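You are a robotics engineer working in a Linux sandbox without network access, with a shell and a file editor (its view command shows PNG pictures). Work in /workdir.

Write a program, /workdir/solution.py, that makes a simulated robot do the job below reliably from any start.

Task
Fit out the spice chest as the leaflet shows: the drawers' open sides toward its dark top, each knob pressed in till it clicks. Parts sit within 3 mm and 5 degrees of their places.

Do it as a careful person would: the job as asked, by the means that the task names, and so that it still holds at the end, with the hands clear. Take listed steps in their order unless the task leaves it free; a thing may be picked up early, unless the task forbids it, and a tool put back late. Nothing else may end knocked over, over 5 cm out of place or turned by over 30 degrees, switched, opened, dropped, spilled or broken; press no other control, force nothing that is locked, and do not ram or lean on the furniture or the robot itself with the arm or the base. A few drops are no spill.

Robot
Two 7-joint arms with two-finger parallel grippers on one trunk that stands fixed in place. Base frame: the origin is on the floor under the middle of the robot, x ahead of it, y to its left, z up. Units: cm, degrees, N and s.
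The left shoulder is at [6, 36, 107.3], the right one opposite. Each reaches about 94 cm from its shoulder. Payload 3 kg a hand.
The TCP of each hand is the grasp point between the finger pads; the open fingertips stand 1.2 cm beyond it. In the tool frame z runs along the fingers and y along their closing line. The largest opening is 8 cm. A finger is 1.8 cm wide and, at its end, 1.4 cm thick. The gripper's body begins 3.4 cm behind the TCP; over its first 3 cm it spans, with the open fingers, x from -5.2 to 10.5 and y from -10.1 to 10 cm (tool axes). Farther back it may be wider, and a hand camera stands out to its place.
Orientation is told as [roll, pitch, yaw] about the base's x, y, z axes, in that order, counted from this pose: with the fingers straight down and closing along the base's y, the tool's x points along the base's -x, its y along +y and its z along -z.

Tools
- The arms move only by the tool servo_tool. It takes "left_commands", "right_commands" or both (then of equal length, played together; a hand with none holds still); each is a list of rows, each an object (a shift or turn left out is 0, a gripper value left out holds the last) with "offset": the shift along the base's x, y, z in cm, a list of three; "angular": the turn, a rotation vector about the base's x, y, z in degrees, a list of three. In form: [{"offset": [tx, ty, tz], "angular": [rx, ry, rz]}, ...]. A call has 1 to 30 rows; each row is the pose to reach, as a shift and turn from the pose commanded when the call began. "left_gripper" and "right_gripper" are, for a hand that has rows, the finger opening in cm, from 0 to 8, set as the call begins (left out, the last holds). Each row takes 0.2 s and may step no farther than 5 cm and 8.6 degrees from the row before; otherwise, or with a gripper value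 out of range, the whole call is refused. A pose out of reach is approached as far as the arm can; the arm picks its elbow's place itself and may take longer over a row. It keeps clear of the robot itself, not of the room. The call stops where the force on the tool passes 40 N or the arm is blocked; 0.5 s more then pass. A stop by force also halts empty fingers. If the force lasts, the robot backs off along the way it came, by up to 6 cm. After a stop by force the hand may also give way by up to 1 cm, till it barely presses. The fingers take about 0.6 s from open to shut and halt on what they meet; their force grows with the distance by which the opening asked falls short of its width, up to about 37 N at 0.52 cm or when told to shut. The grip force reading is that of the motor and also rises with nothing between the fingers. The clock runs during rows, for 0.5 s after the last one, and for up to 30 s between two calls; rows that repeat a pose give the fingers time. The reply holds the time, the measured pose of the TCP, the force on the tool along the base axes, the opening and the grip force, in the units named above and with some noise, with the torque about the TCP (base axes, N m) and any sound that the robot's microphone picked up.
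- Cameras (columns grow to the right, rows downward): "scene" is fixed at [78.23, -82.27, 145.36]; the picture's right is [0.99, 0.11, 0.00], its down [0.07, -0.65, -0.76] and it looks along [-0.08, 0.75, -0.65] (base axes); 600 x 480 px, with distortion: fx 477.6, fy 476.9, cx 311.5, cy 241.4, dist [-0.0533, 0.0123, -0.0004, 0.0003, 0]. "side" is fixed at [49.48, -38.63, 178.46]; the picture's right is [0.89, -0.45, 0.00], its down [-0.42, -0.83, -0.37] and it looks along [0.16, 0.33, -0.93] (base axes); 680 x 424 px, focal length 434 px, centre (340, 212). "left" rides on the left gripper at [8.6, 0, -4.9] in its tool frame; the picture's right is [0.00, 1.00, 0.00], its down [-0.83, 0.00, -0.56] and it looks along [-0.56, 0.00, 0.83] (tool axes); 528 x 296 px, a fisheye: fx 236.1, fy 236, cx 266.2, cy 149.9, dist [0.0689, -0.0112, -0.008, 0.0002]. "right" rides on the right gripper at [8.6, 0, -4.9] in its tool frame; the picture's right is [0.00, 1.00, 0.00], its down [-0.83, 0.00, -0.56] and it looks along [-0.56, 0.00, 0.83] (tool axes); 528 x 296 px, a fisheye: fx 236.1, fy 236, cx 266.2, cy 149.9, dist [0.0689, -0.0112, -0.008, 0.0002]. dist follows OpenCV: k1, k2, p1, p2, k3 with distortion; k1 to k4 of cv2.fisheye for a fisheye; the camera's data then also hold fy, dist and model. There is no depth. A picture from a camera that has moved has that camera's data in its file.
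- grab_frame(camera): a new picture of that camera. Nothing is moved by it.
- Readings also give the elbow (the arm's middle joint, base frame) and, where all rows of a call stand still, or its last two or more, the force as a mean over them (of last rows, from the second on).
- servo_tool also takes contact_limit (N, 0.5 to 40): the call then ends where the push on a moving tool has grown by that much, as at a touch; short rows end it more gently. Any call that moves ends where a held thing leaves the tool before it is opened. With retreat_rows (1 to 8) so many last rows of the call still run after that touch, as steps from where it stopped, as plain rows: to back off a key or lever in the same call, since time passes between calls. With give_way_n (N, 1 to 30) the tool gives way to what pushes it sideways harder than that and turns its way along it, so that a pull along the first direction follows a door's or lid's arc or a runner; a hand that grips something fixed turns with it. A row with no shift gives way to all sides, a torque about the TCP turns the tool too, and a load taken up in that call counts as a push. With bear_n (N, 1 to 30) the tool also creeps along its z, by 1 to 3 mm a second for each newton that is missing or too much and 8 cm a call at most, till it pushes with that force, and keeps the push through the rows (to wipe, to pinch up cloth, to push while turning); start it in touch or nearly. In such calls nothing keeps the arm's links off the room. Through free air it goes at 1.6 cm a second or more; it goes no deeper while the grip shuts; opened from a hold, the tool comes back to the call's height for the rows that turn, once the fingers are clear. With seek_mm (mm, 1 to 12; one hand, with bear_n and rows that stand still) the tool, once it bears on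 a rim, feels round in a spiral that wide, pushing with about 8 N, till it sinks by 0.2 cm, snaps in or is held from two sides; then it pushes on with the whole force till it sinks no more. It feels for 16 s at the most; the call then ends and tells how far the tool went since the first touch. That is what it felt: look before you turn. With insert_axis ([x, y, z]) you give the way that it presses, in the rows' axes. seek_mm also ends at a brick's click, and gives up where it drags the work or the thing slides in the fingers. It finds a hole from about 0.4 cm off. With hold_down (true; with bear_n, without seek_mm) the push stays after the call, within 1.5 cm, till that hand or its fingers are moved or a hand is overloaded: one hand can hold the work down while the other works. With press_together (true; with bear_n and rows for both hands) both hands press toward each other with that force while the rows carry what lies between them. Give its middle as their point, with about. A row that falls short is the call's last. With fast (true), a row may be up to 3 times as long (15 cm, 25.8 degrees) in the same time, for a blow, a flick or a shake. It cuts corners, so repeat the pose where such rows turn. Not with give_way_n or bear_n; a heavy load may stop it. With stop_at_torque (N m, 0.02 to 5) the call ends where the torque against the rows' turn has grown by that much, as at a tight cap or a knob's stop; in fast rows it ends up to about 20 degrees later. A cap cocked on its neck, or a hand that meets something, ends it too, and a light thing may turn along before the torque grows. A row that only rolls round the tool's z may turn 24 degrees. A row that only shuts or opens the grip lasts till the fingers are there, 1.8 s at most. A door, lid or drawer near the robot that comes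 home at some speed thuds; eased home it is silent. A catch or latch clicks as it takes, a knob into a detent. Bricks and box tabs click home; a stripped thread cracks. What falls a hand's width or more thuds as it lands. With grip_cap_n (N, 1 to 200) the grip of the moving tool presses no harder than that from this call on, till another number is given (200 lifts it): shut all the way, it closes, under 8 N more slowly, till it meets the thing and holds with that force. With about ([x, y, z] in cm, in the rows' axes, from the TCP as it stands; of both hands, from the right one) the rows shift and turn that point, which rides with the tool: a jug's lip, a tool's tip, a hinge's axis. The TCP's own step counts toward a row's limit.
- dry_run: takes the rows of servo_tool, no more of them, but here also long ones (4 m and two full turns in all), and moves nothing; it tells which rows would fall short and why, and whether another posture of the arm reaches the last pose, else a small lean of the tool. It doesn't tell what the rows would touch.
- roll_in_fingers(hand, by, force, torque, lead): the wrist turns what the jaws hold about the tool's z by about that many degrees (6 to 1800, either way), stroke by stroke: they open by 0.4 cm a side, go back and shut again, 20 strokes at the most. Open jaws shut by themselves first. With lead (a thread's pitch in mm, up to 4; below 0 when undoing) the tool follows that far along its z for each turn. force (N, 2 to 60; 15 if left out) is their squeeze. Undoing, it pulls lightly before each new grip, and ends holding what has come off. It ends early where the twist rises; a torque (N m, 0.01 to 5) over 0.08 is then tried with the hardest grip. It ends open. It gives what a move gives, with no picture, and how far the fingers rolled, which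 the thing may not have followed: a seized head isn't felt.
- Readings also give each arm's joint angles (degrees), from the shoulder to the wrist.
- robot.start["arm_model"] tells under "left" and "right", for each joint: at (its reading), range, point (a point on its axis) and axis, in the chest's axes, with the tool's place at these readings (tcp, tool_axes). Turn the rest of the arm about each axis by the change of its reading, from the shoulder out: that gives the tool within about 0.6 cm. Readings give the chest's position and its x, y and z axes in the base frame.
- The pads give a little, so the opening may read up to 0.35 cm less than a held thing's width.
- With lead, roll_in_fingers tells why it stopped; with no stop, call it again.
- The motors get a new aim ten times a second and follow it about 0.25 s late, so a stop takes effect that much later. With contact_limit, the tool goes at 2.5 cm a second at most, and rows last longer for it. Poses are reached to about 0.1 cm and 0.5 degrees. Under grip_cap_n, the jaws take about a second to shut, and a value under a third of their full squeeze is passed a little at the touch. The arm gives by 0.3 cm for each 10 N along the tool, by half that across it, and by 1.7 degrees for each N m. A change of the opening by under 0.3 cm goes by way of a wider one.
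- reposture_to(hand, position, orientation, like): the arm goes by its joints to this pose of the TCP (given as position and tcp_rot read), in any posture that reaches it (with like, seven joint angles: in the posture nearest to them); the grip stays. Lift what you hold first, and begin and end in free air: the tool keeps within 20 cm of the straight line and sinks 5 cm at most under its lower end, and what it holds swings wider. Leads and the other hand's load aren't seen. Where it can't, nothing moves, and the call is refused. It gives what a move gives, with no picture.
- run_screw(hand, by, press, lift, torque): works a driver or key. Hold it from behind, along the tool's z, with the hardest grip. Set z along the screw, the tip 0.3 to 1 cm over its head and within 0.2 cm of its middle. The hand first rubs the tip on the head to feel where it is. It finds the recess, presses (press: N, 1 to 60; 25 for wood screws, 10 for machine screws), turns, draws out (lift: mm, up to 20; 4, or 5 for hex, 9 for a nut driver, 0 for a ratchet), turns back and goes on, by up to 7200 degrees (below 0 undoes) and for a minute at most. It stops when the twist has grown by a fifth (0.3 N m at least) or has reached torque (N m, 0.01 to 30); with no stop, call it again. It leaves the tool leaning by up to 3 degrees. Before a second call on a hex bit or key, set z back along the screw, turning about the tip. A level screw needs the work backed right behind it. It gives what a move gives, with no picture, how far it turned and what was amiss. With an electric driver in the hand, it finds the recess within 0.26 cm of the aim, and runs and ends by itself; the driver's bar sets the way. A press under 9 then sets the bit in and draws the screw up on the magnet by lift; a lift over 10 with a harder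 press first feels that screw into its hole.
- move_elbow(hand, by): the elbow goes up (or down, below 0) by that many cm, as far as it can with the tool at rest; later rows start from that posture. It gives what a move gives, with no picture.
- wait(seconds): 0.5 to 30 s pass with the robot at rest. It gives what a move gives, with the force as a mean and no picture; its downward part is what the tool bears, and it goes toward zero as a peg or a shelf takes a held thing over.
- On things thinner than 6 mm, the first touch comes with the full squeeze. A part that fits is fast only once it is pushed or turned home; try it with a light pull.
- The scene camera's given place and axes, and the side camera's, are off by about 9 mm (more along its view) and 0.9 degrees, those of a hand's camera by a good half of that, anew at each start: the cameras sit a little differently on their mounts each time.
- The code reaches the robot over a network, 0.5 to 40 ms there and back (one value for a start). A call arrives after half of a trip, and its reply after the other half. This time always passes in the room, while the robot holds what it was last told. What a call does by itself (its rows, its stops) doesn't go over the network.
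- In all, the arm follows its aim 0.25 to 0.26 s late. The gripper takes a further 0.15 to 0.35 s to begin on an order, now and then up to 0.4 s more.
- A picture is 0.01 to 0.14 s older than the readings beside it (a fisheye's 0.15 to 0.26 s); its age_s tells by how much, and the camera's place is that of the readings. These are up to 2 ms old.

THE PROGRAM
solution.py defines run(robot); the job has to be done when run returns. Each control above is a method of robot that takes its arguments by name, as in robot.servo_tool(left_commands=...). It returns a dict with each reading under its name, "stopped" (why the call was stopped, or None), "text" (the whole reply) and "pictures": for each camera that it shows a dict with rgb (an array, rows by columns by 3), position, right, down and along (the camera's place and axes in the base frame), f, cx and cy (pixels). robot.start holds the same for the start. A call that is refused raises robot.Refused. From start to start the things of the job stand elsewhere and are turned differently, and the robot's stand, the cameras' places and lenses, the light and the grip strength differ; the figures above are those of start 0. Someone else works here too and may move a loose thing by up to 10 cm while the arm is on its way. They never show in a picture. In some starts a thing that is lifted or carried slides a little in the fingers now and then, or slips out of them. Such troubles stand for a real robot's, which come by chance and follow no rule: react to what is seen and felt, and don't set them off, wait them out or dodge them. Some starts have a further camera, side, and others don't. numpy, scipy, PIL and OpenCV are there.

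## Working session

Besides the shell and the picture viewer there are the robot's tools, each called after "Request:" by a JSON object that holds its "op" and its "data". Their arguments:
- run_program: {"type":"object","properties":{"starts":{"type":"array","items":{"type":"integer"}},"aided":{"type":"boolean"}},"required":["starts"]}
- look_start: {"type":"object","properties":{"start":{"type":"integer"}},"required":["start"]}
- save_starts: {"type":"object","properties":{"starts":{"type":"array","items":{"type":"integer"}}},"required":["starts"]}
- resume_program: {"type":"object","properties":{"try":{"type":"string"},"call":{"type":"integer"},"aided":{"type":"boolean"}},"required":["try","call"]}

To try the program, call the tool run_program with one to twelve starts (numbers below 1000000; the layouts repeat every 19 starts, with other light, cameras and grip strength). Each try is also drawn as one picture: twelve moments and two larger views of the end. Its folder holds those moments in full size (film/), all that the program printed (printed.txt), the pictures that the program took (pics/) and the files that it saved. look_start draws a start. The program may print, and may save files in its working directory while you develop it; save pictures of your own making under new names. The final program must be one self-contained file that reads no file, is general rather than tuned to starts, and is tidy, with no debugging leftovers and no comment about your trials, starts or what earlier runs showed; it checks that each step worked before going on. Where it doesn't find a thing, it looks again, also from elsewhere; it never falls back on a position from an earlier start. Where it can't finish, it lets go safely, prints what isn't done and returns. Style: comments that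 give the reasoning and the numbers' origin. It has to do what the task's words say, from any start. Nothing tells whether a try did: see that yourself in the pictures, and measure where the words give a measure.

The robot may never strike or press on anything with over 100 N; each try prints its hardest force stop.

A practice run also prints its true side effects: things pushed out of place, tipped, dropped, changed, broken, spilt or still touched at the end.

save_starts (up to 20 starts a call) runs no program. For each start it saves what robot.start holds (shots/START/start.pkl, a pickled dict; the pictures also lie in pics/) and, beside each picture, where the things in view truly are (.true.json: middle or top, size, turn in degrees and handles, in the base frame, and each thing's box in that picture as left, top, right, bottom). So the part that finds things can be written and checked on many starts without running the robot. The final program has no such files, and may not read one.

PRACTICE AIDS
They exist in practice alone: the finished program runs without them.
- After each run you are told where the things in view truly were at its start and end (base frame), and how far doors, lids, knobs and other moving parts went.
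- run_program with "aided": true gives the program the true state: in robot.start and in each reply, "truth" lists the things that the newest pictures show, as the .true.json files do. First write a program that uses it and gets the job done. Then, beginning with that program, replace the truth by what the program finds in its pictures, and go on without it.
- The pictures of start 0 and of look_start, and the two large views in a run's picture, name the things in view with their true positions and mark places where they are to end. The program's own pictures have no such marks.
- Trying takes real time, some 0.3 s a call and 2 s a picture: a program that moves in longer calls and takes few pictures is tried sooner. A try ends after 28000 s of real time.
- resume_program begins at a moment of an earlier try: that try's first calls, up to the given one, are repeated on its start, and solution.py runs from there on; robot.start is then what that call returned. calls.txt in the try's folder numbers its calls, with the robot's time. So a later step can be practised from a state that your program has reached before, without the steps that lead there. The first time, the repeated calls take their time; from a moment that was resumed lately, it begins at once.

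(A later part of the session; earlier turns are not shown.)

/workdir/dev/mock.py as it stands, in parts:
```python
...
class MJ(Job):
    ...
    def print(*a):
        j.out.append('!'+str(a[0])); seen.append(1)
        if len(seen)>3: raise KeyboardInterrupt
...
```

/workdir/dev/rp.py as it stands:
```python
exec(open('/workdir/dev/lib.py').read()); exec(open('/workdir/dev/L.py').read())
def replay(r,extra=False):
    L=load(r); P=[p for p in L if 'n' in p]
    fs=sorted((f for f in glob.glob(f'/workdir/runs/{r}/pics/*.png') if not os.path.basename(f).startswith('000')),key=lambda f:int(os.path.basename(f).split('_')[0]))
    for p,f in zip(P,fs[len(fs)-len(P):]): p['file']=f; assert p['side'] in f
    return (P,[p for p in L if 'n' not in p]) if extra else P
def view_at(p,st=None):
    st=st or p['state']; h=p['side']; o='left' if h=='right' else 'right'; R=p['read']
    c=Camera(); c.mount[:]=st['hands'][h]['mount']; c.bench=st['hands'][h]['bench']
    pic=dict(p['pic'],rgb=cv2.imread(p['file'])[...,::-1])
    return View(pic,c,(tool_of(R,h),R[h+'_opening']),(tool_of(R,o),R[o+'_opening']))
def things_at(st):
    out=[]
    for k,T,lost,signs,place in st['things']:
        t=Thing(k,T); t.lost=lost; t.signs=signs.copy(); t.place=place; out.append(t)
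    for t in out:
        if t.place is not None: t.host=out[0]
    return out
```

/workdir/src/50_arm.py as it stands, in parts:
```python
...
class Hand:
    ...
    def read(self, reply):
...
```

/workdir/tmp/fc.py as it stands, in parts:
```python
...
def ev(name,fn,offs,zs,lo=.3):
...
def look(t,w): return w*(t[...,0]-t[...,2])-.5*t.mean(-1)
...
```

```bash
cd /workdir && wc -l src/*.py && cat tmp/fc.py && cat src/40_find.py
```

```text
    83 src/10_head.py
   118 src/20_shapes.py
   169 src/25_kit.py
   139 src/27_room.py
   255 src/30_vision.py
   289 src/40_find.py
   135 src/45_fallen.py
   209 src/50_arm.py
   244 src/60_grips.py
   273 src/70_station.py
   603 src/80_job.py
  2517 total
exec(open('/workdir/tmp/fa.py').read().split("print(len")[0]); import cv2,itertools
def tintp(r):
    im,sh,bench,d=r[-1]; sh=cv2.resize(sh.astype(np.uint8),None,fx=3,fy=3,interpolation=0)[:im.shape[0],:im.shape[1]]>0
    return np.log(im+4.)-bench,sh
TP=[tintp(r) for r in rows]
def cols(k,offs,zs):
    t,sh=TP[k]; W=t.shape[1]; xi=[int(round((o+.4)*10)) for o in offs]; xi=xi+[W//2]+[W-1-x for x in xi[::-1]]; zi=[int(round((6.4-z)*10)) for z in zs]
    ok=sh[np.ix_(zi,xi)].all(1); return t[np.ix_(zi,xi)][ok]
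def ev(name,fn,offs,zs,lo=.3):
    v=np.full(len(rows),np.nan)
    for k in np.flatnonzero((sup>.45)&(sq>lo)):
        t=cols(k,offs,zs)
        if len(t)>=3: v[k]=fn(t)
    out=[]
    for a,b in((.3,.45),(.45,.6),(.6,1)):
        m=~np.isnan(v)&(sq>a)&(sq<=b); o,c=v[m&(truth==1)],v[m&(truth==0)]
        out.append(f'{len(o)} open{np.percentile(o,[0,1,5,25])} closed{np.percentile(c,[75,95,99,100])} auc{(o[:,None]<c).mean()*1000:.1f}')
    print(name,offs,zs[0],*out,sep='\n   ' if VERB else ' '); return v
VERB=0
def look(t,w): return w*(t[...,0]-t[...,2])-.5*t.mean(-1)
if __name__=='__main__':
  import io,contextlib,re
  for w,offs,zs,mode in itertools.product((0,.5,1),((.27,.8),(.27,1.),(.2,.7)),(np.arange(3,5.3,.4),np.arange(4,5.5,.3),np.arange(4.5,5.6,.25)),('max','maxend','sum')):
    def fn(t):
        l=np.median(look(t,w),axis=0); a,b=l[1]-l[0],l[3]-l[4]
        return {'max':max(a,b),'maxend':max(l[1:4])-(l[0]+l[4])/2,'sum':max(a,b)+.5*min(a,b)}[mode]
    s=io.StringIO()
    with contextlib.redirect_stdout(s): ev('',fn,offs,zs)
    x=[float(a) for a in re.findall(r'auc([\d.]+)',s.getvalue())]
    if sum(x)<30: print(w,offs,zs[0],mode,x)
  VERB=1; ev('old',lambda t:np.median(look(t,1)[:,1:4])-np.median(look(t,1)[:,[0,4]]),(.27,1.),np.arange(3,5.3,.4))
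# ---------------------------------------------------------------------------------------------
# Finding things
# ---------------------------------------------------------------------------------------------
BENCH = np.array([[52.0, -58.0], [100.0, 58.0]])  # the part of the bench within the arms' reach
CELL = 0.2  # of the level slices; about two pixels of a camera 25 cm away


def woodiness(tint):
    """The bench is blue; red over blue is at least 0.5 higher on every wood of the kit."""
    return ramp(tint[..., 0] - tint[..., 2], 0.12, 0.35)


def redness(tint):
    """Red over green is about 0.48 on the drawer fronts and 0.26 on the pale wood."""
    return woodiness(tint) * ramp(tint[..., 0] - tint[..., 1], 0.3, 0.42)


def darkness(tint):
    """The knobs and the case's top are the only wood that is darker than the bench."""
    return woodiness(tint) * ramp(-tint.mean(axis=-1), -0.15, 0.15)


def learn_bench(views):
    """Most of the bench is bare, so its colour is that of the bluer half of what is seen on it."""
    grid = np.array([[x, y, TABLE] for x in range(56, 94) for y in range(-54, 54)], float)
    for camera in {view.camera for view in views}:
        colours = []
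        for view in views:
            if view.camera is camera:
                pixels = view.pixels(grid)
                colours.append(np.log(view.colours(pixels[None])[0] + 4)[view.covers(grid, pixels)])
        colours = np.vstack(colours)
        warmth = colours[:, 0] - colours[:, 2]
        camera.bench = np.median(colours[warmth < np.median(warmth)], axis=0)


class Slice:
    """The views laid over each other in a level plane.  Only what lies in that plane agrees."""

    def __init__(self, views, region, height):
        self.low, self.height = region[0], height
        axes = [np.arange(low, high, CELL) for low, high in region.T]
        self.grid = np.dstack(np.meshgrid(*axes, [height], indexing='ij')).astype(np.float32)
        shape = self.grid.shape[:2]
        total, self.wood, self.dark = np.full(shape, 0.05), np.zeros(shape), np.zeros(shape)
        self.edges = np.zeros(shape, np.complex64)  # strength, and twice the direction of the normal
        for view in views:
            start, end = (np.clip((view.eye[:2] + side * 36 - self.low) // CELL, 0, shape).astype(int) for side in (-1, 1))
            if (end - start).min() < 3:
                continue
            window = np.s_[start[0]:end[0], start[1]:end[1]]
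            points = self.grid[window]
            pixels = view.pixels(points)
            weight = view.covers(points.reshape(-1, 3), pixels.reshape(-1, 2)).reshape(points.shape[:2])
            weight = weight / (1 + (np.linalg.norm(points - view.eye, axis=2) / 32) ** 6)
            tint = view.tints(pixels)
            shade = tint.mean(axis=2, keepdims=True)
            channels = np.dstack([shade, 1.5 * (tint - shade)])
            slope = cv2.Sobel(channels, -1, 0, 1, scale=0.25) + 1j * cv2.Sobel(channels, -1, 1, 0, scale=0.25)
            doubled = (slope ** 2).sum(axis=2)
            size = np.abs(doubled) + 1e-9
            self.edges[window] += weight * ramp(np.sqrt(size), 0.05, 0.25) * doubled / size
            self.wood[window] += weight * woodiness(tint)
            self.dark[window] += weight * darkness(tint)
            total[window] += weight
        self.edges, self.wood, self.dark = self.edges / total, self.wood / total, self.dark / total
        self.seen = total

    def inside(self, things, margin):
        """The cells over or within those of the things that reach up to this plane."""
        mask = np.zeros(self.wood.shape, np.uint8)
        for thing in things:
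            if thing.corners[:, 2].max() > self.height - 0.5:
                cells = np.rint((thing.corners[:, :2] - self.low) / CELL).astype(np.int32)
                cv2.fillConvexPoly(mask, cv2.convexHull(cells[:, ::-1].copy()), 1)
        size = 2 * int(margin / CELL) + 1
        return cv2.dilate(mask, np.ones((size, size), np.uint8)) > 0

    def rectangles(self, half, known, count, stride=1, edge_weight=1.0):
        """The best places for a wooden rectangle with these half sides, as level poses."""
        taken = self.inside(known, 0.3)
        pad = int((np.hypot(*half) + 1.5) / CELL)
        edges, wood = np.pad(self.edges * ~taken, pad), np.pad(self.wood, pad)
        free = (self.wood > 0.75) & ~taken & (self.seen > 0.3)
        cells = np.argwhere(free[::stride, ::stride]) * stride
        if not len(cells):
            return []
        index = (cells + pad) @ [wood.shape[1], 1]
        along = np.linspace(-0.85, 0.85, 8)
        normals = np.repeat([[1, 0], [-1, 0], [0, 1], [0, -1]], len(along), axis=0)
        outline = (normals + np.abs(normals[:, ::-1]) * np.tile(along, 4)[:, None]) * half
        share = np.sqrt(np.abs(normals[:, ::-1]) @ half)  # long sides count for more, but not for all
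        share /= share.sum()
        step = min(7.5, np.degrees(1.5 * stride * CELL / max(half)))
        best, best_yaw = np.full(len(cells), -1.0), np.zeros(len(cells))
        for yaw in np.arange(0, 180, step):
            turn = level_pose(0, 0, 0, yaw)[:2, :2]

            def sample(field, points):
                return field.ravel()[index[:, None] + np.rint(points @ turn.T / CELL).astype(int) @ [wood.shape[1], 1]]

            directions = (normals @ turn.T @ [1, 1j]) ** 2
            score = edge_weight * (sample(edges, outline) @ (share * directions.conj())).real
            score += (sample(wood, outline - normals * np.minimum(half, 0.5)) - 0.6 * sample(wood, outline + 0.6 * normals)) @ share
            better = score > best
            best[better], best_yaw[better] = score[better], yaw
        found = []
        while len(found) < count and best.max() > 0:
            top = best.argmax()
            found.append(level_pose(*self.grid[tuple(cells[top])], best_yaw[top]))
            best[np.linalg.norm(cells - cells[top], axis=1) * CELL < max(2.0, min(half))] = -1
        return found


def bench_edges(views):
    """The x of the bench's front edge and the y of its left end: where bare blue ends."""
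    plane = Slice(views, np.array([[44.0, -30.0], [90.0, 78.0]]), TABLE)
    bare = (plane.wood < 0.3) & (plane.seen > 0.1)
    return plane.grid[bare.mean(axis=1) > 0.15, 0, 0].min(), plane.grid[0, bare.mean(axis=0) > 0.15, 1].max()


def views_of(place, views, within=42):
    return [view for view in views if np.linalg.norm(view.eye - place) < within]


def around(place, distance):
    return np.clip([place[:2] - distance, place[:2] + distance], BENCH[0] - 2, BENCH[1] + 2)


def paint(thing, views, scene):
    """The share of the thing's faces that have the right colour in the views."""
    good = count = 0
    for view in views:
        points, darker = thing.shape.faces(to_local(thing.pose, view.eye))
        points = to_world(thing.pose, points)
        pixels = view.pixels(points)
        shows = view.covers(points, pixels)
        shows[shows] = ~view.hidden(points[shows], [other for other in scene if other is not thing])
        if shows.any():
            tint = view.tints(pixels[None, shows])[0]
            if thing.kind == 'knob':
                match = darkness(tint)
            elif 'drawer' in thing.kind:  # inside a drawer the pale wood looks reddish too
                match = np.where(darker[shows], redness(tint), woodiness(tint) - 0.5 * redness(tint))
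            else:
                match = woodiness(tint)
            good, count = good + match.sum(), count + shows.sum()
    return good / max(count, 1)


def rating(thing, views, scene):
    """How well the views bear out a thing, from 0 to 1.  Few points prove little."""
    share, count = support(thing, views, scene)
    return share * count / (count + 8) * paint(thing, views, scene)


# Ratings under which a thing is not believed.  The pale boards' edges show poorly against each other.
BELIEVED = {'case': 0.45, 'lower shelf': 0.4, 'upper shelf': 0.4, 'divider': 0.38, 'small drawer': 0.5,
            'wide drawer': 0.5, 'knob': 0.5, 'rest': 0.45, 'rack': 0.55}
CERTAIN = 0.8  # no need to look further
# Ratings under which a thing that has been found is given up.  A knob in a shadow shows little outline.
DOUBTED = {kind: 0.25 if kind == 'knob' else 0.85 * least for kind, least in BELIEVED.items()}


def set_mount(views, mount):
    for view in views:
        view.camera.mount[:], view.shake[:] = mount, 0
        view.update()


def calibrate(frame, views, mount):
    """First correction of a camera's mount, which may be off by more than a wall's thickness: the case
    is lined up in each of its pictures by itself, then the mount is set so that these agree.
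    Returns the support that the case then has, its pose and the mount."""
    set_mount(views, mount)
    case, traces = Thing('case', frame), []
    for view in views:
        align(sliding(case), [view], [], (1.8, 1.8, 0, 0, 0, 4), steps=8)
        fit([sliding(case)], [view], [], (2,))
        for trace in traces_of([case], [view], []):
            trace.snap(1.5)
            traces.append(trace)
        case.pose = frame
    for tolerance in (8, 4, 2):
        adjust(traces, [sliding(case)], tolerance, True)
    fit([sliding(case)], views, [], (3, 3, 2, 1.2, 1.0), calibrate=True)
    return support(case, views, [])[0], case.pose, views[0].camera.mount.copy()


def case_guesses(views, region):
    """Places where the case may be, each with its four ways round."""
    for rim in Slice(views, region, TABLE + RIM).rectangles(np.array([9.0, 9.0]), [], 3, stride=2, edge_weight=0.3):
        yield [rim @ level_pose(0, 0, -RIM, 90 * quarter) for quarter in range(4)]


def calibrate_on_case(views):
    """The case is found first, as it is large enough to show before the cameras are corrected.  Placed
    and turned rightly, it has a support of 0.75 and more; any other way round, under 0.65.  Returns its pose."""
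    for frames in list(case_guesses(views, BENCH)):
        best = []
        for camera in dict.fromkeys(view.camera for view in views):
            own = [view for view in views if view.camera is camera]
            near, trials = sorted(own, key=lambda view: np.linalg.norm(view.eye - frames[0][:3, 3]))[:4], []
            for depth in (0, 1.3, -1.3, 2.3, -2.3):  # the error along the view is the hardest to get hold of
                trials += [calibrate(frame, near, [0, 0, depth, 0, 0, 0]) for frame in frames]
                share, frame, mount = max(trials, key=lambda trial: trial[0])
                if share > 0.72:
                    break
            set_mount(own, mount)
            best.append((share, frame))
        share, frame = max(best, key=lambda trial: trial[0])
        if share > 0.55:
            return frame
    return None


def upright_guesses(kind, views, region, known, count):
    """Poses in which a boxy thing might stand as it was laid out.  Like all guesses, each is a list of
    the ways round that fill the same space."""
    shape, ground = SHAPES[kind], TABLE + REST_FLOOR * (kind in BOARDS)
    plane = Slice(views, region, ground + shape.high[2])
    return [[shifted(top, -shape.high[2] * UP)]
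            for top in plane.rectangles(shape.high[:2], [] if kind == 'rest' else known, count + 4)]


def knob_guesses(views, region, known, count, anywhere):
    """Poses in which a knob might stand or lie on the bench, or else lean any way on anything."""
    heights = np.arange(HEAD_RADIUS, 11, 0.7) if anywhere else (HEAD_RADIUS, HEAD)
    planes = [Slice(views, region, TABLE + height) for height in heights]
    blobs = np.array([(cv2.GaussianBlur(plane.dark, (0, 0), 0.4 / CELL) - 0.7 * cv2.GaussianBlur(plane.dark, (0, 0), 1.6 / CELL))
                      * (~plane.inside(known, 0.5) & (plane.seen > 0.3)) for plane in planes])
    peaks = np.argwhere((blobs == ndimage.maximum_filter(blobs, (1 + 2 * anywhere, 9, 9))) & (blobs > 0.1))
    guesses = []
    for level, *cell in sorted(map(tuple, peaks), key=lambda peak: -blobs[peak])[:2 * count + 10]:
        tips = (0, 38, LYING, 115, 180) if anywhere else (0,) if level else (LYING, 180)
        guesses.append([level_pose(*planes[level].grid[tuple(cell)], yaw) @ pose(turn=(0, tip, 0)) @ pose((0, 0, -HEAD))
                        for tip in tips for yaw in range(0, 360 if tip % 180 else 1, 30)])
    return guesses


def rated(kind, guesses, views, known, freedom):
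    """Fit the best way round of each guess.  Returns pairs of a rating and a thing."""
    results = []
    for frames in guesses:
        things = [Thing(kind, frame) for frame in frames]
        near = views_of(things[0].middle, views)
        if len(things) > 1:
            things = sorted(things, key=lambda thing: -paint(thing, near, known))[:4 if kind == 'knob' else 1]
        for thing in things:
            fit([freedom(thing, 0.7)], near, known, (2.5, 2, 1.2, 1.0))
            results.append((rating(thing, near, known), thing))
    return results


def overlaps(thing, others):
    """Whether a thing would be in the same place as another, or in the bench or the leaflet."""
    return gaps(solids_of([thing])[None], np.concatenate([solids_of(others), BENCH_TOP, LEAFLET])).min() < -0.5


def face_sign(thing, side, view, scene):
    """Log odds, from one view, that this face of a drawer is open, or that of a shelf grooved.
    Strips across the face are compared in the middle and at the ends."""
    square = side * unit(to_local(thing.pose, view.eye) - thing.centre)[1]
    drawer, length = 'drawer' in thing.kind, thing.half[0]
    across = [0.27 - length, 1 - length, 0, length - 1, length - 0.27] if drawer else [-0.9, -0.2, 0, 0.2, 0.9]
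    heights = np.arange(3, 5.3, 0.4) if drawer else np.arange(0.5, DEPTH)
    points = to_world(thing.pose, [[x, side * thing.half[1], z] for z in heights for x in across])
    pixels = view.pixels(points)
    shows = view.covers(points, pixels) & ~view.hidden(points, [other for other in scene if other is not thing])
    tint = view.tints(pixels.reshape(-1, 5, 2))[shows.reshape(-1, 5).all(axis=1)]
    if square < 0.3 or len(tint) < 3:
        return 0.0
    shade = tint.mean(axis=2)
    if drawer:
        # Inside is darker and warmer than the walls' ends: by 0.55 and more where it is seen
        # squarely, against under 0.3 on the closed face.
        look = tint[..., 0] - tint[..., 2] - 0.5 * shade
        return np.clip((np.median(look[:, 1:4]) - np.median(look[:, [0, 4]]) - 0.3) / 0.07, -3 * ramp(square, 0.35, 0.65), 3)
    # A groove differs in brightness from its flanks by 0.2 and more, plain wood by under 0.03.
    flanks = shade[:, [0, 4]]
    stripe = np.abs(shade[:, 1:4] - flanks.mean(axis=1, keepdims=True)).max(axis=1) - np.ptp(flanks, axis=1) / 2
    return np.clip((np.median(stripe) - 0.07) / 0.025, -3, 3)


def read_faces(thing, views, scene):
    thing.signs += [sum(face_sign(thing, side, view, scene) for view in views_of(thing.middle, views))
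                    for side in (-1, 1)]
```

```bash
cd /workdir && cat dev/faces.py && cat tmp/f.py && cat mk.sh && ls; ls old
```

```text
exec(open('/workdir/dev/rp.py').read())
def inner(thing,side,view,scene):
    t=Thing(thing.kind,thing.pose if side>0 else thing.pose@thing.half_turn(2))
    tr=Trace(view,t,[o for o in scene if o is not thing]); p=tr.points
    k=(np.abs(p[:,0])<t.half[0]-.3)&(p[:,2]>.3)&(p[:,2]<5.7)&(p[:,1]>-2)
    tr.points,tr.normals=p[k],tr.normals[k]
    if k.sum()<3: return 0,0,0
    tr.snap(1.2); on=np.abs(tr.offset)<.9
    return k.sum(),(tr.weight*on).mean(),((tr.weight>0.15)*on).mean()
def patch(t,side,v,sc):
    g=np.dstack(np.meshgrid(np.arange(-t.half[0]-.4,t.half[0]+.41,.1)*-side,[side*2.23],np.arange(6.4,-.41,-.1),indexing='ij')).reshape(-1,1,69,3) if 0 else None
    xs=np.linspace(-t.half[0]-.4,t.half[0]+.4,int((2*t.half[0]+.8)*10)+1)*-side; zs=np.arange(6.4,-.41,-.1)
    g=np.array([[[x,side*2.23,z] for x in xs] for z in zs]); w=to_world(t.pose,g); px=v.pixels(w)
    sub=w[::3,::3].reshape(-1,3); sh=v.covers(sub,v.pixels(sub))&~v.hidden(sub,[o for o in sc if o is not t])
    return v.colours(px).astype(np.uint8),sh.reshape(w[::3,::3].shape[:2]),v.camera.bench,unit(to_local(t.pose,v.eye)-t.centre)*[-side,side,1]
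rows=[]
for r in sorted(glob.glob('/workdir/runs/0[12][047]_start*'))[int(sys.argv[1])::2]:
    r=os.path.basename(r); txt=open(f'/workdir/runs/{r}/log.txt').read()
    if r[:3] not in('014','017','020','024') or 'END []' not in txt: continue
    P=replay(r); flip=r=='024_start82'
    if 'other way' in txt and not flip: continue
    first=[p for p in P if p['state']['front'] is not None and not any(t[2] for t in p['state']['things'])]
    st0=[p for p in first if all(t[3][1]-t[3][0]>4 for t in p['state']['things'] if 'drawer' in t[0])][0]
    for p in P:
        st=st0['state'] if p['i']<st0['i'] else p['state']; th=things_at(st); v=view_at(p,st); held={}
        for s,h in st['hands'].items():
            if h['held'] is not None: th[h['held']].pose=tool_of(p['read'],s)@h['hold']; held[th[h['held']]]=1
        sc=[t for t in th if not t.lost]
        for t in sc:
            if 'drawer' not in t.kind or t.host or t.signs[1]-t.signs[0]<=4 or np.linalg.norm(v.eye-t.middle)>42: continue
            for side in(-1,1):
                sq=side*unit(to_local(t.pose,v.eye)-t.centre)[1]
                if sq<.2: continue
                if t in held: fit([Freedom(t,tool_of(p['read'],[s for s,h in st['hands'].items() if h['held'] is not None][0]),PLAY)],[v],sc,(2,1.2))
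                sup=support(t,[v],sc)
                if sup[1]<10: continue
                truth=side>0
                if flip and np.linalg.norm(t.middle[:2]-[72.7,-11.4])<1 or flip and t in held and p['i'] in(74,75,76,77): truth=not truth
                rows.append((r,p['i'],t.kind,t in held,truth,sq,np.linalg.norm(v.eye-t.middle),sup[0],float(face_sign(t,side,v,sc)),*inner(t,side,v,sc),patch(t,side,v,sc)))
pickle.dump(rows,open(f'/workdir/tmp/faces{sys.argv[1]}.pkl','wb'))
exec(open('/workdir/dev/rp.py').read())
P={p['i']:p for p in replay('024_start82')}; st=P[72]['state']; th=things_at(st); d=min([t for t in th if 'drawer' in t.kind],key=lambda t:np.linalg.norm(t.middle[:2]-[72.7,-11.4]))
def crop(v,c,size=300,half=8):
    z=unit(c-v.eye); x=unit(np.cross(z,UP+[1e-3,0,0])); y=np.cross(z,x); g=np.linspace(-half,half,size)
    return v.colours(v.pixels(c+g[None,:,None]*x+g[:,None,None]*y)).astype(np.uint8)[...,::-1].copy()
ims=[]
for i in range(64,72):
    v=view_at(P[i],st); print(i,v.eye.round(),unit(to_local(d.pose,v.eye)-d.centre).round(2),[round(float(face_sign(d,s,v,th)),1) for s in (-1,1)]); ims.append(crop(v,d.middle))
sheet(ims,'a.png',4)
#!/bin/bash
# mk.sh experiment.py : build a development solution
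cd /workdir; cat src/*.py dev/dbg.py "$@" > solution.py; python3 -m pyflakes solution.py 2>/dev/null | head; python3 -c "import ast;ast.parse(open('solution.py').read())"
crop.py
dev
mk.sh
old
pics
runs
shots
solution.py
src
start0
tmp
src_020
src_020b
src_024
src_a
src_before_elbow
src_before_handover
src_before_regrasp
```

```bash
cd /workdir && cat tmp/fa.py | head -20; cat > tmp/fd.py <<'E'
__name__='x'
exec(open('/workdir/tmp/fc.py').read())
VERB=1
np.set_printoptions(precision=2,suppress=True)
zs=np.arange(4.5,5.6,.25)
def f1(t):
    l=np.median(look(t,1),axis=0); return max(l[1:4])-(l[0]+l[4])/2
def f2(t):
    l=np.median(look(t,.5),axis=0); a,b=l[1]-l[0],l[3]-l[4]; return max(a,b)+.5*min(a,b)
v=ev('maxend',f1,(.27,1.),zs); ev('sum',f2,(.27,1.),zs)
ev('old',lambda t:np.median(look(t,1)[:,1:4])-np.median(look(t,1)[:,[0,4]]),(.27,1.),np.arange(3,5.3,.4))
for th in (.25,.3,.35,.4,.45,.5):
    m=~np.isnan(v); print(th,'open below',(v[m&(truth==1)]<th).mean().round(4),'closed above',(v[m&(truth==0)]>th).mean().round(4))
E
python3 tmp/fd.py; grep -n "signs" src/*.py
```

```text
import pickle,numpy as np
np.set_printoptions(precision=2,suppress=True,linewidth=200)
rows=sum([pickle.load(open(f'/workdir/tmp/faces{k}.pkl','rb')) for k in (0,1)],[])
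A=np.array([r[3:-1] for r in rows],float); held,truth,sq,dist,sup,old,n,f,g=A.T[:9]
print(len(A),len(set(r[0] for r in rows)))
ok=sup>.45
for t in (0,1):
  for h in (0,1):
    m=ok&(truth==t)&(held==h)&(old!=0); print('truth',t,'held',h,'old',m.sum(),np.percentile(old[m],[0,1,5,25,50,75,95,99,100]))
for lo,hi in((4,10),(10,20),(20,40),(40,200)):
  for t in (0,1):
    m=ok&(truth==t)&(n>=lo)&(n<hi); print(lo,hi,'truth',t,m.sum(),np.percentile(f[m],[0,1,5,25,50,75,95,99,100]),np.percentile(g[m],[0,1,5,50,95,99,100]))
maxend
   (0.27, 1.0)
   4.5
   133 open[0.27 0.33 0.46 0.65] closed[0.21 0.31 0.36 0.38] auc1.1
   167 open[0.43 0.44 0.52 0.75] closed[0.18 0.24 0.27 0.32] auc0.0
   258 open[0.38 0.45 0.56 0.87] closed[0.16 0.25 0.41 0.45] auc0.1
sum
   (0.27, 1.0)
   4.5
   133 open[0.22 0.26 0.37 0.55] closed[0.16 0.26 0.32 0.33] auc1.0
   167 open[0.39 0.41 0.45 0.66] closed[0.12 0.17 0.22 0.28] auc0.0
   258 open[0.26 0.43 0.56 0.73] closed[0.11 0.17 0.29 0.35] auc0.1
old
   (0.27, 1.0)
   3.0
   138 open[-0.03  0.05  0.14  0.36] closed[0.15 0.22 0.28 0.3 ] auc43.1
   168 open[-0.04 -0.03  0.07  0.38] closed[0.12 0.18 0.24 0.24] auc56.9
   340 open[0.05 0.21 0.4  0.55] closed[0.09 0.15 0.2  0.26] auc1.8
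0.25 open below 0.0 closed above 0.0706
0.3 open below 0.0018 closed above 0.0335
0.35 open below 0.0036 closed above 0.0186
0.4 open below 0.009 closed above 0.0056
0.45 open below 0.0215 closed above 0.0019
0.5 open below 0.0466 closed above 0.0
src/20_shapes.py:33:                for signs in itertools.product((-0.01, 0.01), repeat=2):
src/20_shapes.py:35:                    probe[:, across] += signs
src/25_kit.py:64:        self.signs = np.zeros(2)  # log odds that its -y and its +y face is open, or grooved
src/25_kit.py:136:        self.pose, self.signs = self.pose @ self.half_turn(2), self.signs[::-1].copy()
src/40_find.py:286:    thing.signs += [sum(face_sign(thing, side, view, scene) for view in views_of(thing.middle, views))
src/45_fallen.py:100:    for axis, signs in itertools.product(range(3), itertools.product((-1, 1), repeat=2)):
src/45_fallen.py:102:        points += [np.insert(np.array(signs, float), axis, share) * thing.half for share in shares]
src/70_station.py:185:                    thing.pose, thing.lost, thing.signs = found.pose, False, np.zeros(2)
src/70_station.py:219:                if thing is lower and upper in things and upper.signs.min() < lower.signs.min():
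src/70_station.py:220:                    lower.pose, upper.pose, lower.signs, upper.signs = upper.pose, lower.pose, upper.signs, lower.signs
src/70_station.py:221:                if thing.signs[0] > thing.signs[1]:
src/70_station.py:223:                plain = thing is not lower or upper not in things or lower.signs[0] < min(0, upper.signs.min()) - SURE
src/70_station.py:224:                if thing is upper or side is None or plain and thing.signs[1] - thing.signs[0] > SURE:
src/80_job.py:136:            if part.signs[0] > part.signs[1]:
```

```bash
cd /workdir && cat src/80_job.py | head -330
```

```text
# ---------------------------------------------------------------------------------------------
# The job
# ---------------------------------------------------------------------------------------------
TOUCH = 2.5  # N; five times the force reading's noise, and too little to push the case away
HOVER = 6.5  # above a thing that is to be touched: a part that sticks in its opening stands that high
# How a part may lie in the fingers (tool axes): the pads leave it free only to slide and pivot between them.
PLAY = np.array([0.3, 0.05, 0.3, 0.3, 3.0, 0.3])
ASKEW = np.array([0.3, 0.15, 0.3, 6.0, 3.0, 1.3])  # if it has jammed between them
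# Ever wider searches for a held part: its play, a pivot to begin with, the spans of align(), and
# by how much the result has to be better for that.
SEARCHES = ([(PLAY, 0, (), 0.0), (PLAY, 0, (0.9, 0, 0.9, 0, 9, 0), 0.05), (ASKEW, 0, (0.9, 0, 0.9, 9, 9, 0), 0.1)]
            + [(PLAY, pivot, (1.8, 0, 1.8, 0, 9, 0), 0.18) for pivot in (0, -17, 17, -34, 34, -51, 51, -68, 68)])
GAUGED = 0.5  # share of a held part's edges that show; where it is rightly gauged, 0.6 and more do


def spare_of(kind):
    """How far above its seat a part may be let go, where the fingers have no room to follow it."""
    return 0.15 if kind == 'knob' else 2.8


class Job(Station):
    """Every action is planned anew from what is known, so that the work goes on after any mishap."""

    def __init__(self, robot):
        super().__init__(robot)
        self.drawn = np.zeros(3)  # how far the rest has been drawn from its place
        self.failed = collections.Counter()  # how often each means of regrasping has failed with each part

    def loose(self, kind):
        return [thing for thing in self.all(kind) if not thing.host]

    def seats(self, part):
        return [self.case.pose @ place @ turn for place in self.vacant(part.kind) for turn in part.symmetries()]

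    def holds(self, things):
        holders = [hand for hand in self.hands if hand.held in things]
        return [Holds(hand, thing, self.obstacles(thing)) for thing in things for hand in holders or self.hands
                if hand.held in (thing, None) and (hand.held or not holders) and not thing.lost]

    # -----------------------------------------------------------------------------------------
    # Taking and leaving
    # -----------------------------------------------------------------------------------------
    def grasp(self, plan):
        hand, thing = plan.hand, plan.thing
        self.clear_for(hand, [thing.pose @ plan.pick])
        self.travel(hand, backed_off(thing.pose @ plan.pick, 7), opening_for(plan.width))
        hand.failures.append(thing.pose @ plan.pick)  # until it has worked
        self.expect(thing, [hand.look()])
        arrived = self.reach(plan, backed_off)
        # It may have been moved while the hand came down.
        views = [hand.look()]
        gone = self.confirm(thing, views) < 0.6 * DOUBTED[thing.kind] and support(thing, views, self.scene)[1] > 15
        astray = np.linalg.norm((thing.pose @ plan.pick - hand.tool)[:3, 3]) > 1.0
        self.pinch(plan, arrived and not astray and not gone, backed_off)

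    def reach(self, plan, off):
        """Bring the open fingers round a thing, from the side that `off` leads to.  Tells whether
        nothing stopped them."""
        hand, pick = plan.hand, plan.thing.pose @ plan.pick
        hand.settle(off(pick, 2.6))
        hand.move(pick, pace=0.1, contact_limit=5)
        return np.linalg.norm((pick - hand.tool)[:3, 3]) < 0.4

    def pinch(self, plan, ready, off):
        """Shut the fingers if they are ready, and withdraw unless they then have the thing."""
        hand, thing = plan.hand, plan.thing
        if ready:
            hand.set_opening(0)
            if abs(hand.opening - plan.width + 0.05) < 0.3:
                hand.held, hand.hold, hand.width = thing, inverse(plan.grip), hand.opening
                hand.failures.pop()
                return
            hand.set_opening(opening_for(plan.width))
        hand.move(off(hand.aim, 5))
        raise Mishap(f'the fingers did not get the {thing.kind}', thing.middle)

    def take(self, plan):
        if not plan.hand.held:
            self.grasp(plan)
            self.lift(plan.hand)

    def lift(self, hand):
        hand.move(shifted(hand.aim, 2.5 * UP), pace=0.15)

    def release(self, hand, off=backed_off, distance=3):
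        hand.held = None
        hand.set_opening(opening_for(hand.width))
        hand.move(off(hand.aim, distance), pace=0.3)

    def watch(self, hand, lowest):
        """Bring the other hand's camera to where it sees the held part's broad side, since the hand's
        own camera sees it only edge on.  Tells whether it got to such a place."""
        part, watcher = hand.held, hand.other
        corners = to_local(hand.tool, part.middle + np.minimum(0.8 * (part.corners - part.middle), [9, 9, -0.4]))
        target = np.r_[part.middle[:2], part.corners[:, 2].min()]
        boxes = hand_boxes(hand.opening) + [[-0.3] * 3, [0.3] * 3]
        shown = np.array([1 - behind(boxes, eye, corners).mean() for eye in to_local(hand.tool, EYES + target)])
        merits = 2 * shown * np.abs(unit(EYES) @ hand.tool[:3, 1]) - 0.01 * np.linalg.norm(EYES, axis=1)
        busy = hand.solids([shifted(hand.tool, UP), lowest]).reshape(-1, 5, 3)
        cost, tool = viewpoint(watcher, target, merits, np.concatenate([busy, self.walls]))
        arrived = cost < 0 and bool(self.way(watcher, tool, 8.0)) and self.tries(self.travel, watcher, tool, 8.0)
        if gaps(watcher.solids(), busy)[0] < 1.0:  # the arm picks its elbow's place itself
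            self.park(watcher, False)
            return False
        return arrived

    def gauge(self, hand, watched, hosts=()):
        """Measure how the part lies in the fingers, in the same pictures as what it is to go into."""
        part, views = hand.held, [hand.look()]
        if watched:
            views.append(hand.other.look())
            views[1].slack = 5 * SHAKE  # the arms do not agree with each other as well as each with itself
        if hosts:
            self.expect(self.case, views)
        start, trials = [thing.pose for thing in (part, *hosts)], []
        for play, pivot, spans, doubt in SEARCHES:
            if len(trials) > 1 and max(merit for merit, _ in trials) > GAUGED:
                break
            for thing, frame in zip((part, *hosts), start):
                thing.pose = frame
            part.pose = hand.tool @ pose(turn=(0, pivot, 0)) @ hand.hold
            if spans:
                align(Freedom(part, hand.tool, play), views, self.scene, spans)
            freedoms = [sliding(host, 0.3, 1) if host is self.case else sliding(host, 0.1, 0.5) for host in hosts]
            fit([Freedom(part, hand.tool, play)] + freedoms, views, self.scene, (3, 2, 1.2, 1.0))
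            trials.append((support(part, views, self.scene)[0] - doubt, [thing.pose for thing in (part, *hosts)]))
        merit, frames = max(trials, key=lambda trial: trial[0])
        for thing, frame in zip((part, *hosts), frames):
            thing.pose = frame
            if thing.host:
                thing.place = inverse(thing.host.pose) @ frame
        self.carry_along()
        hand.hold = inverse(hand.tool) @ part.pose
        if 'drawer' in part.kind and merit > GAUGED:
            read_faces(part, views, self.scene)
            if part.signs[0] > part.signs[1]:
                part.turn_round()
                hand.hold = inverse(hand.tool) @ part.pose
                raise Mishap(f'the {part.kind} is the other way round')
        if np.linalg.norm(turn_between(start[0], part.pose)) > 14:  # the hand may have no room to make up for it
            raise Mishap(f'the {part.kind} has turned in the fingers')
        return merit

    def put_down(self, hand, goal):
        part, hand.held.place = hand.held, None
        self.clear_for(hand, [goal @ inverse(hand.hold)])
        self.travel(hand, shifted(goal, 2 * UP) @ inverse(hand.hold))
        self.gauge(hand, self.watch(hand, goal @ inverse(hand.hold)))
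        hand.settle(shifted(goal, 0.5 * UP) @ inverse(hand.hold))
        hand.creep(1.5, TOUCH)
        if part.middle[2] - to_world(goal, part.centre)[2] > 0.6:
            hand.failures.append(hand.tool)
            self.lift(hand)
            raise Mishap(f'something is under the {part.kind}', part.middle)
        self.release(hand, distance=7)
        part.pose = goal
        self.expect(part, [hand.look()])

    # -----------------------------------------------------------------------------------------
    # Fitting
    # -----------------------------------------------------------------------------------------
    def insert(self, hand, place):
        """Fit the held part, whose seat is `place` in the case's frame."""
        part, entry = hand.held, entry_of(hand.held.kind)
        host, part.place, hand.clicked = self.case, place, False
        if part.kind == 'knob':
            host = min(self.all('small drawer', 'wide drawer'), key=lambda drawer: np.linalg.norm((drawer.place - place)[:3, 3]))
            place = inverse(host.place) @ place
            place[:2, 3] = 0

        def tool_at(height):
            return shifted(host.pose @ place @ inverse(hand.hold), height * UP)

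        def height():
            return part.pose[2, 3] + (part.pose[2, :3] @ part.centre) - Thing(part.kind, host.pose @ place).middle[2]

        hosts = list(dict.fromkeys([self.case, host]))
        self.clear_for(hand, [tool_at(0)])
        self.travel(hand, tool_at(entry + 2))
        watched = self.watch(hand, tool_at(0))
        for attempt in range(4):
            self.gauge(hand, watched, hosts)
            hand.settle(tool_at(entry + 0.3))
            if self.enter(hand, entry, height, attempt) and self.lower(hand, watched, hosts, tool_at, height):
                break
            hand.move(shifted(hand.aim, (entry + 2 - height()) * UP), pace=0.2)
        else:
            hand.failures.append(tool_at(spare_of(part.kind)))
            raise Mishap(f'the {part.kind} does not go in', self.case.middle)
        self.release(hand)
        part.host, part.place = self.case, inverse(self.case.pose) @ host.pose @ place
        self.carry_along()
        self.press(hand, part)

    def enter(self, hand, entry, height, attempt):
        """Start the part in its opening.  Where it meets a rim, feel for the opening."""
        kind = hand.held.kind
        bite = min(0.9, entry - 0.15)
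        if not hand.creep(0.3 + bite, TOUCH) or height() < entry - 0.6:
            return True
        if kind == 'knob' or kind == 'divider' and attempt:
            hand.play([hand.aim], bear_n=4, seek_mm=4, insert_axis=[0, 0, -1])
        else:
            # Along the part's length is where the gauging is least sure.
            along, across = hand.held.pose[:3, :2].T
            phase = np.linspace(0, 2 * np.pi, 25)[1:]
            hand.play([shifted(hand.aim, 0.3 * np.sin(angle) * along + 0.08 * attempt * np.sin(4 * angle) * across)
                       for angle in phase], bear_n=3)
        return height() < entry - 0.6

    def lower(self, hand, watched, hosts, tool_at, height):
        """Take a started part down as far as the fingers have room.  Tells whether it got there."""
        part = hand.held
        if part.kind == 'knob':
            hand.creep(max(0.1, height() + 0.3), 8)
            return height() < 0.3
        # One end may have stayed on the rim, with the part pivoting in the fingers.
        self.gauge(hand, watched, hosts)
        if height() > DEPTH - 0.5 or np.linalg.norm(turn_between(hand.tool, tool_at(0))) > 2:
            return False
        heights = np.arange(0, spare_of(part.kind) + 0.1, 0.2)
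        room = gaps(arm_solids(hand.side, np.array([tool_at(h) for h in heights]), opening_for(hand.width)), self.obstacles())
        lowest = heights[np.argmax(np.r_[room[:-1] > 0.1, True])]
        hand.move(shifted(hand.aim, min(0.0, lowest - height()) * UP), pace=0.08, contact_limit=7)
        return height() < lowest + 1.0

    def hover(self, points, obstacles):
        """Bring shut fingers over the first of the points, turned so that they could touch all of them.
        Returns the hand, or None."""
        tools = np.array([shifted(POKES, point + 0.6 * UP) for point in points])
        options = []
        for hand in self.hands:
            above = shifted(tools[0], HOVER * UP)
            costs = strain(hand.side, above) + hand.reluctance(above) + np.mean([poking(hand, row, obstacles) for row in tools], axis=0)
            options.append((costs.min(), hand, tools[:, costs.argmin()]))
        cost, hand, path = min(options, key=lambda option: option[0])
        if np.isinf(cost):
            return None
        self.clear_for(hand, path)
        self.travel(hand, shifted(path[0], HOVER * UP), 0.0)
        return hand

    def press(self, hand, part):
        """Press a part home with the shut fingertips, which also feel whether it is all the way down."""
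        top = part.corners[:, 2].max()
        tips = solids(hand_boxes(0.0)[FINGERS], hand.tool)
        under = hand.tool[2, 3] - (tips[:, 3, 2] - (np.abs(tips[:, :3, 2]) * tips[:, 4]).sum(axis=1)).min()
        target = hand.tool.copy()
        target[:3, 3] = np.r_[part.middle[:2] - FINGERTIP * hand.tool[:2, 2], top + under]
        hand.set_opening(0)
        hand.move(shifted(target, max(2.5, hand.aim[2, 3] - target[2, 3]) * UP))
        hand.move(shifted(target, 0.4 * UP), pace=0.08, contact_limit=6)
        for force in (8, 20):
            touched = hand.creep(hand.tool[2, 3] - target[2, 3] + 0.7, force)
            proud = hand.tool[2, 3] - target[2, 3]  # at home it is within 0.1 of nothing
            if not touched or proud < 0.18 and (hand.clicked or part.kind != 'knob'):
                break
        hand.move(shifted(hand.aim, 4 * UP))
        part.home = bool(touched) and -0.5 < proud < 0.28
        if not part.home:
            part.host, part.place, part.lost = None, None, True
            raise Mishap(f'the {part.kind} is not felt at home', part.middle)

    # -----------------------------------------------------------------------------------------
    # Making room
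    # -----------------------------------------------------------------------------------------
    def stands(self, holds, rank, reserved):
        """Poses in which a part could be left, with their costs: spot by spot, the best first."""
        part = holds[0].thing
        spots = np.array([[x, y, TABLE] for x in range(58, 82, 2) for y in range(-48, 49, 2)], float)
        if part.kind == 'knob' and rank == 0 and tilt_of(part.pose) > 45:
            # The hand that rights a knob ends with its camera below it, so this takes a raised place.
            spots = to_world(self.rest.pose, [[x, y, self.rest.shape.high[2]] for x in (-4, 0, 4) for y in (-3, 3)])
        tops = to_world(self.case.pose, [place[:3, 3] + DEPTH * UP for place in self.vacant(part.kind)])
        lean = 6 * (rank > 0)  # the hand that is to turn it will lean, and needs more room and reach
        beyond = {hand: np.maximum(0, upright_stretch(hand.side, spots + 2 * part.half[2] * UP) - STRETCH + 2 + lean) / (1 + lean)
                  for hand in self.hands}
        way = np.linalg.norm(spots[:, :2] - part.middle[:2], axis=1)
        costs = (0.03 * way + np.min([beyond[hold.hand] for hold in holds], axis=0)
                 + np.min([beyond[hand] + 0.3 * max(0, upright_stretch(hand.side, tops).min() - STRETCH) for hand in beyond], axis=0))
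        if rank == 3:  # only worth it if it opens new ways: elsewhere, and best where both hands reach
            costs += 9 * (way < 8) + 2 * np.max(list(beyond.values()), axis=0)
        turns = np.array([level_pose(0, 0, -TABLE, yaw) @ stance for stance in part.stances(rank) for yaw in range(0, 360, 45)])
        frames = shifted(np.tile(turns, (len(spots), 1, 1, 1)), spots[:, None])
        shapes = solids(part.bounds, shifted(frames, 2.6 * (spots[:, None, 2:] > TABLE + 1) * UP).reshape(-1, 4, 4))
        others = np.concatenate([holds[0].obstacles, grown(self.walls, 2 + lean), reserved])
        room = gaps(shapes, others, 6.0 + lean / 2).reshape(len(spots), -1)
        front = (shapes[:, 0, 3, 0] - (np.abs(shapes[:, 0, :3, 0]) * shapes[:, 0, 4]).sum(axis=1)).reshape(room.shape)
        costs = np.where((room > 2.5) & (front > self.front + 4), costs[:, None] + 0.5 * (room.max() - room), np.inf)
        symmetries = part.symmetries() if rank or part.kind != 'knob' else [np.eye(4)]
        for _ in range(12):
            best = costs.min(axis=1).argmin()
            free = np.isfinite(costs[best])
            if free.any():
                yield (frames[best, free, None] @ symmetries).reshape(-1, 4, 4), np.repeat(costs[best, free], len(symmetries))
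            costs[np.linalg.norm(spots - spots[best], axis=1) < 4.5] = np.inf

    def staging(self, holds, ranks, reserved):
        """A plan that leaves a part on a free spot, as near to upright as one grip gets it, and so that
        the next grip can get it nearer still."""
        holds = [hold for hold in holds if len(hold.grips)]
        for rank in range(ranks if holds else 0):
            part, obstacles = holds[0].thing, holds[0].obstacles
            for goals, costs in self.stands(holds, rank, reserved):
                while plan := cheapest(hold.best(goals, costs, spare=0.2) for hold in holds):
                    there = Thing(part.kind, plan.goal)
                    if rank in (0, 3) or self.staging([Holds(hand, there, obstacles, there.better_stances())
                                                       for hand in self.hands], rank, reserved):
                        return plan
                    alike = (goals[:, None, :3, :3] * (plan.goal @ part.symmetries())[:, :3, :3]).sum(axis=(2, 3)).max(axis=1) > 2.9
                    costs = np.where(alike, np.inf, costs)
        return None

    def set_aside(self, part, reserved=NOTHING, ranks=4):
        """Put a part on a free spot from which it can be fitted.  Tells whether there was a way to."""
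        plan = self.staging(self.holds([part]), ranks, reserved)
        if plan:
            self.take(plan)
            self.put_down(plan.hand, plan.goal)
        return bool(plan)

    def hand_over(self, part):
        """Turn a board or drawer by passing it to the other hand.  Tells whether there was a way to."""
        place = np.array([self.front + 9, 0, TABLE + 12])
        options = [passing(holds, self.seats(part), place) for holds in self.holds([part]) if part.kind != 'knob']
        give, take = min(filter(None, options), key=lambda plans: plans[0].cost, default=(None, None))
        if give:
            self.take(give)
            part.place, meet = None, give.goal @ inverse(give.hand.hold)
            self.clear_for(give.hand, [meet])
```

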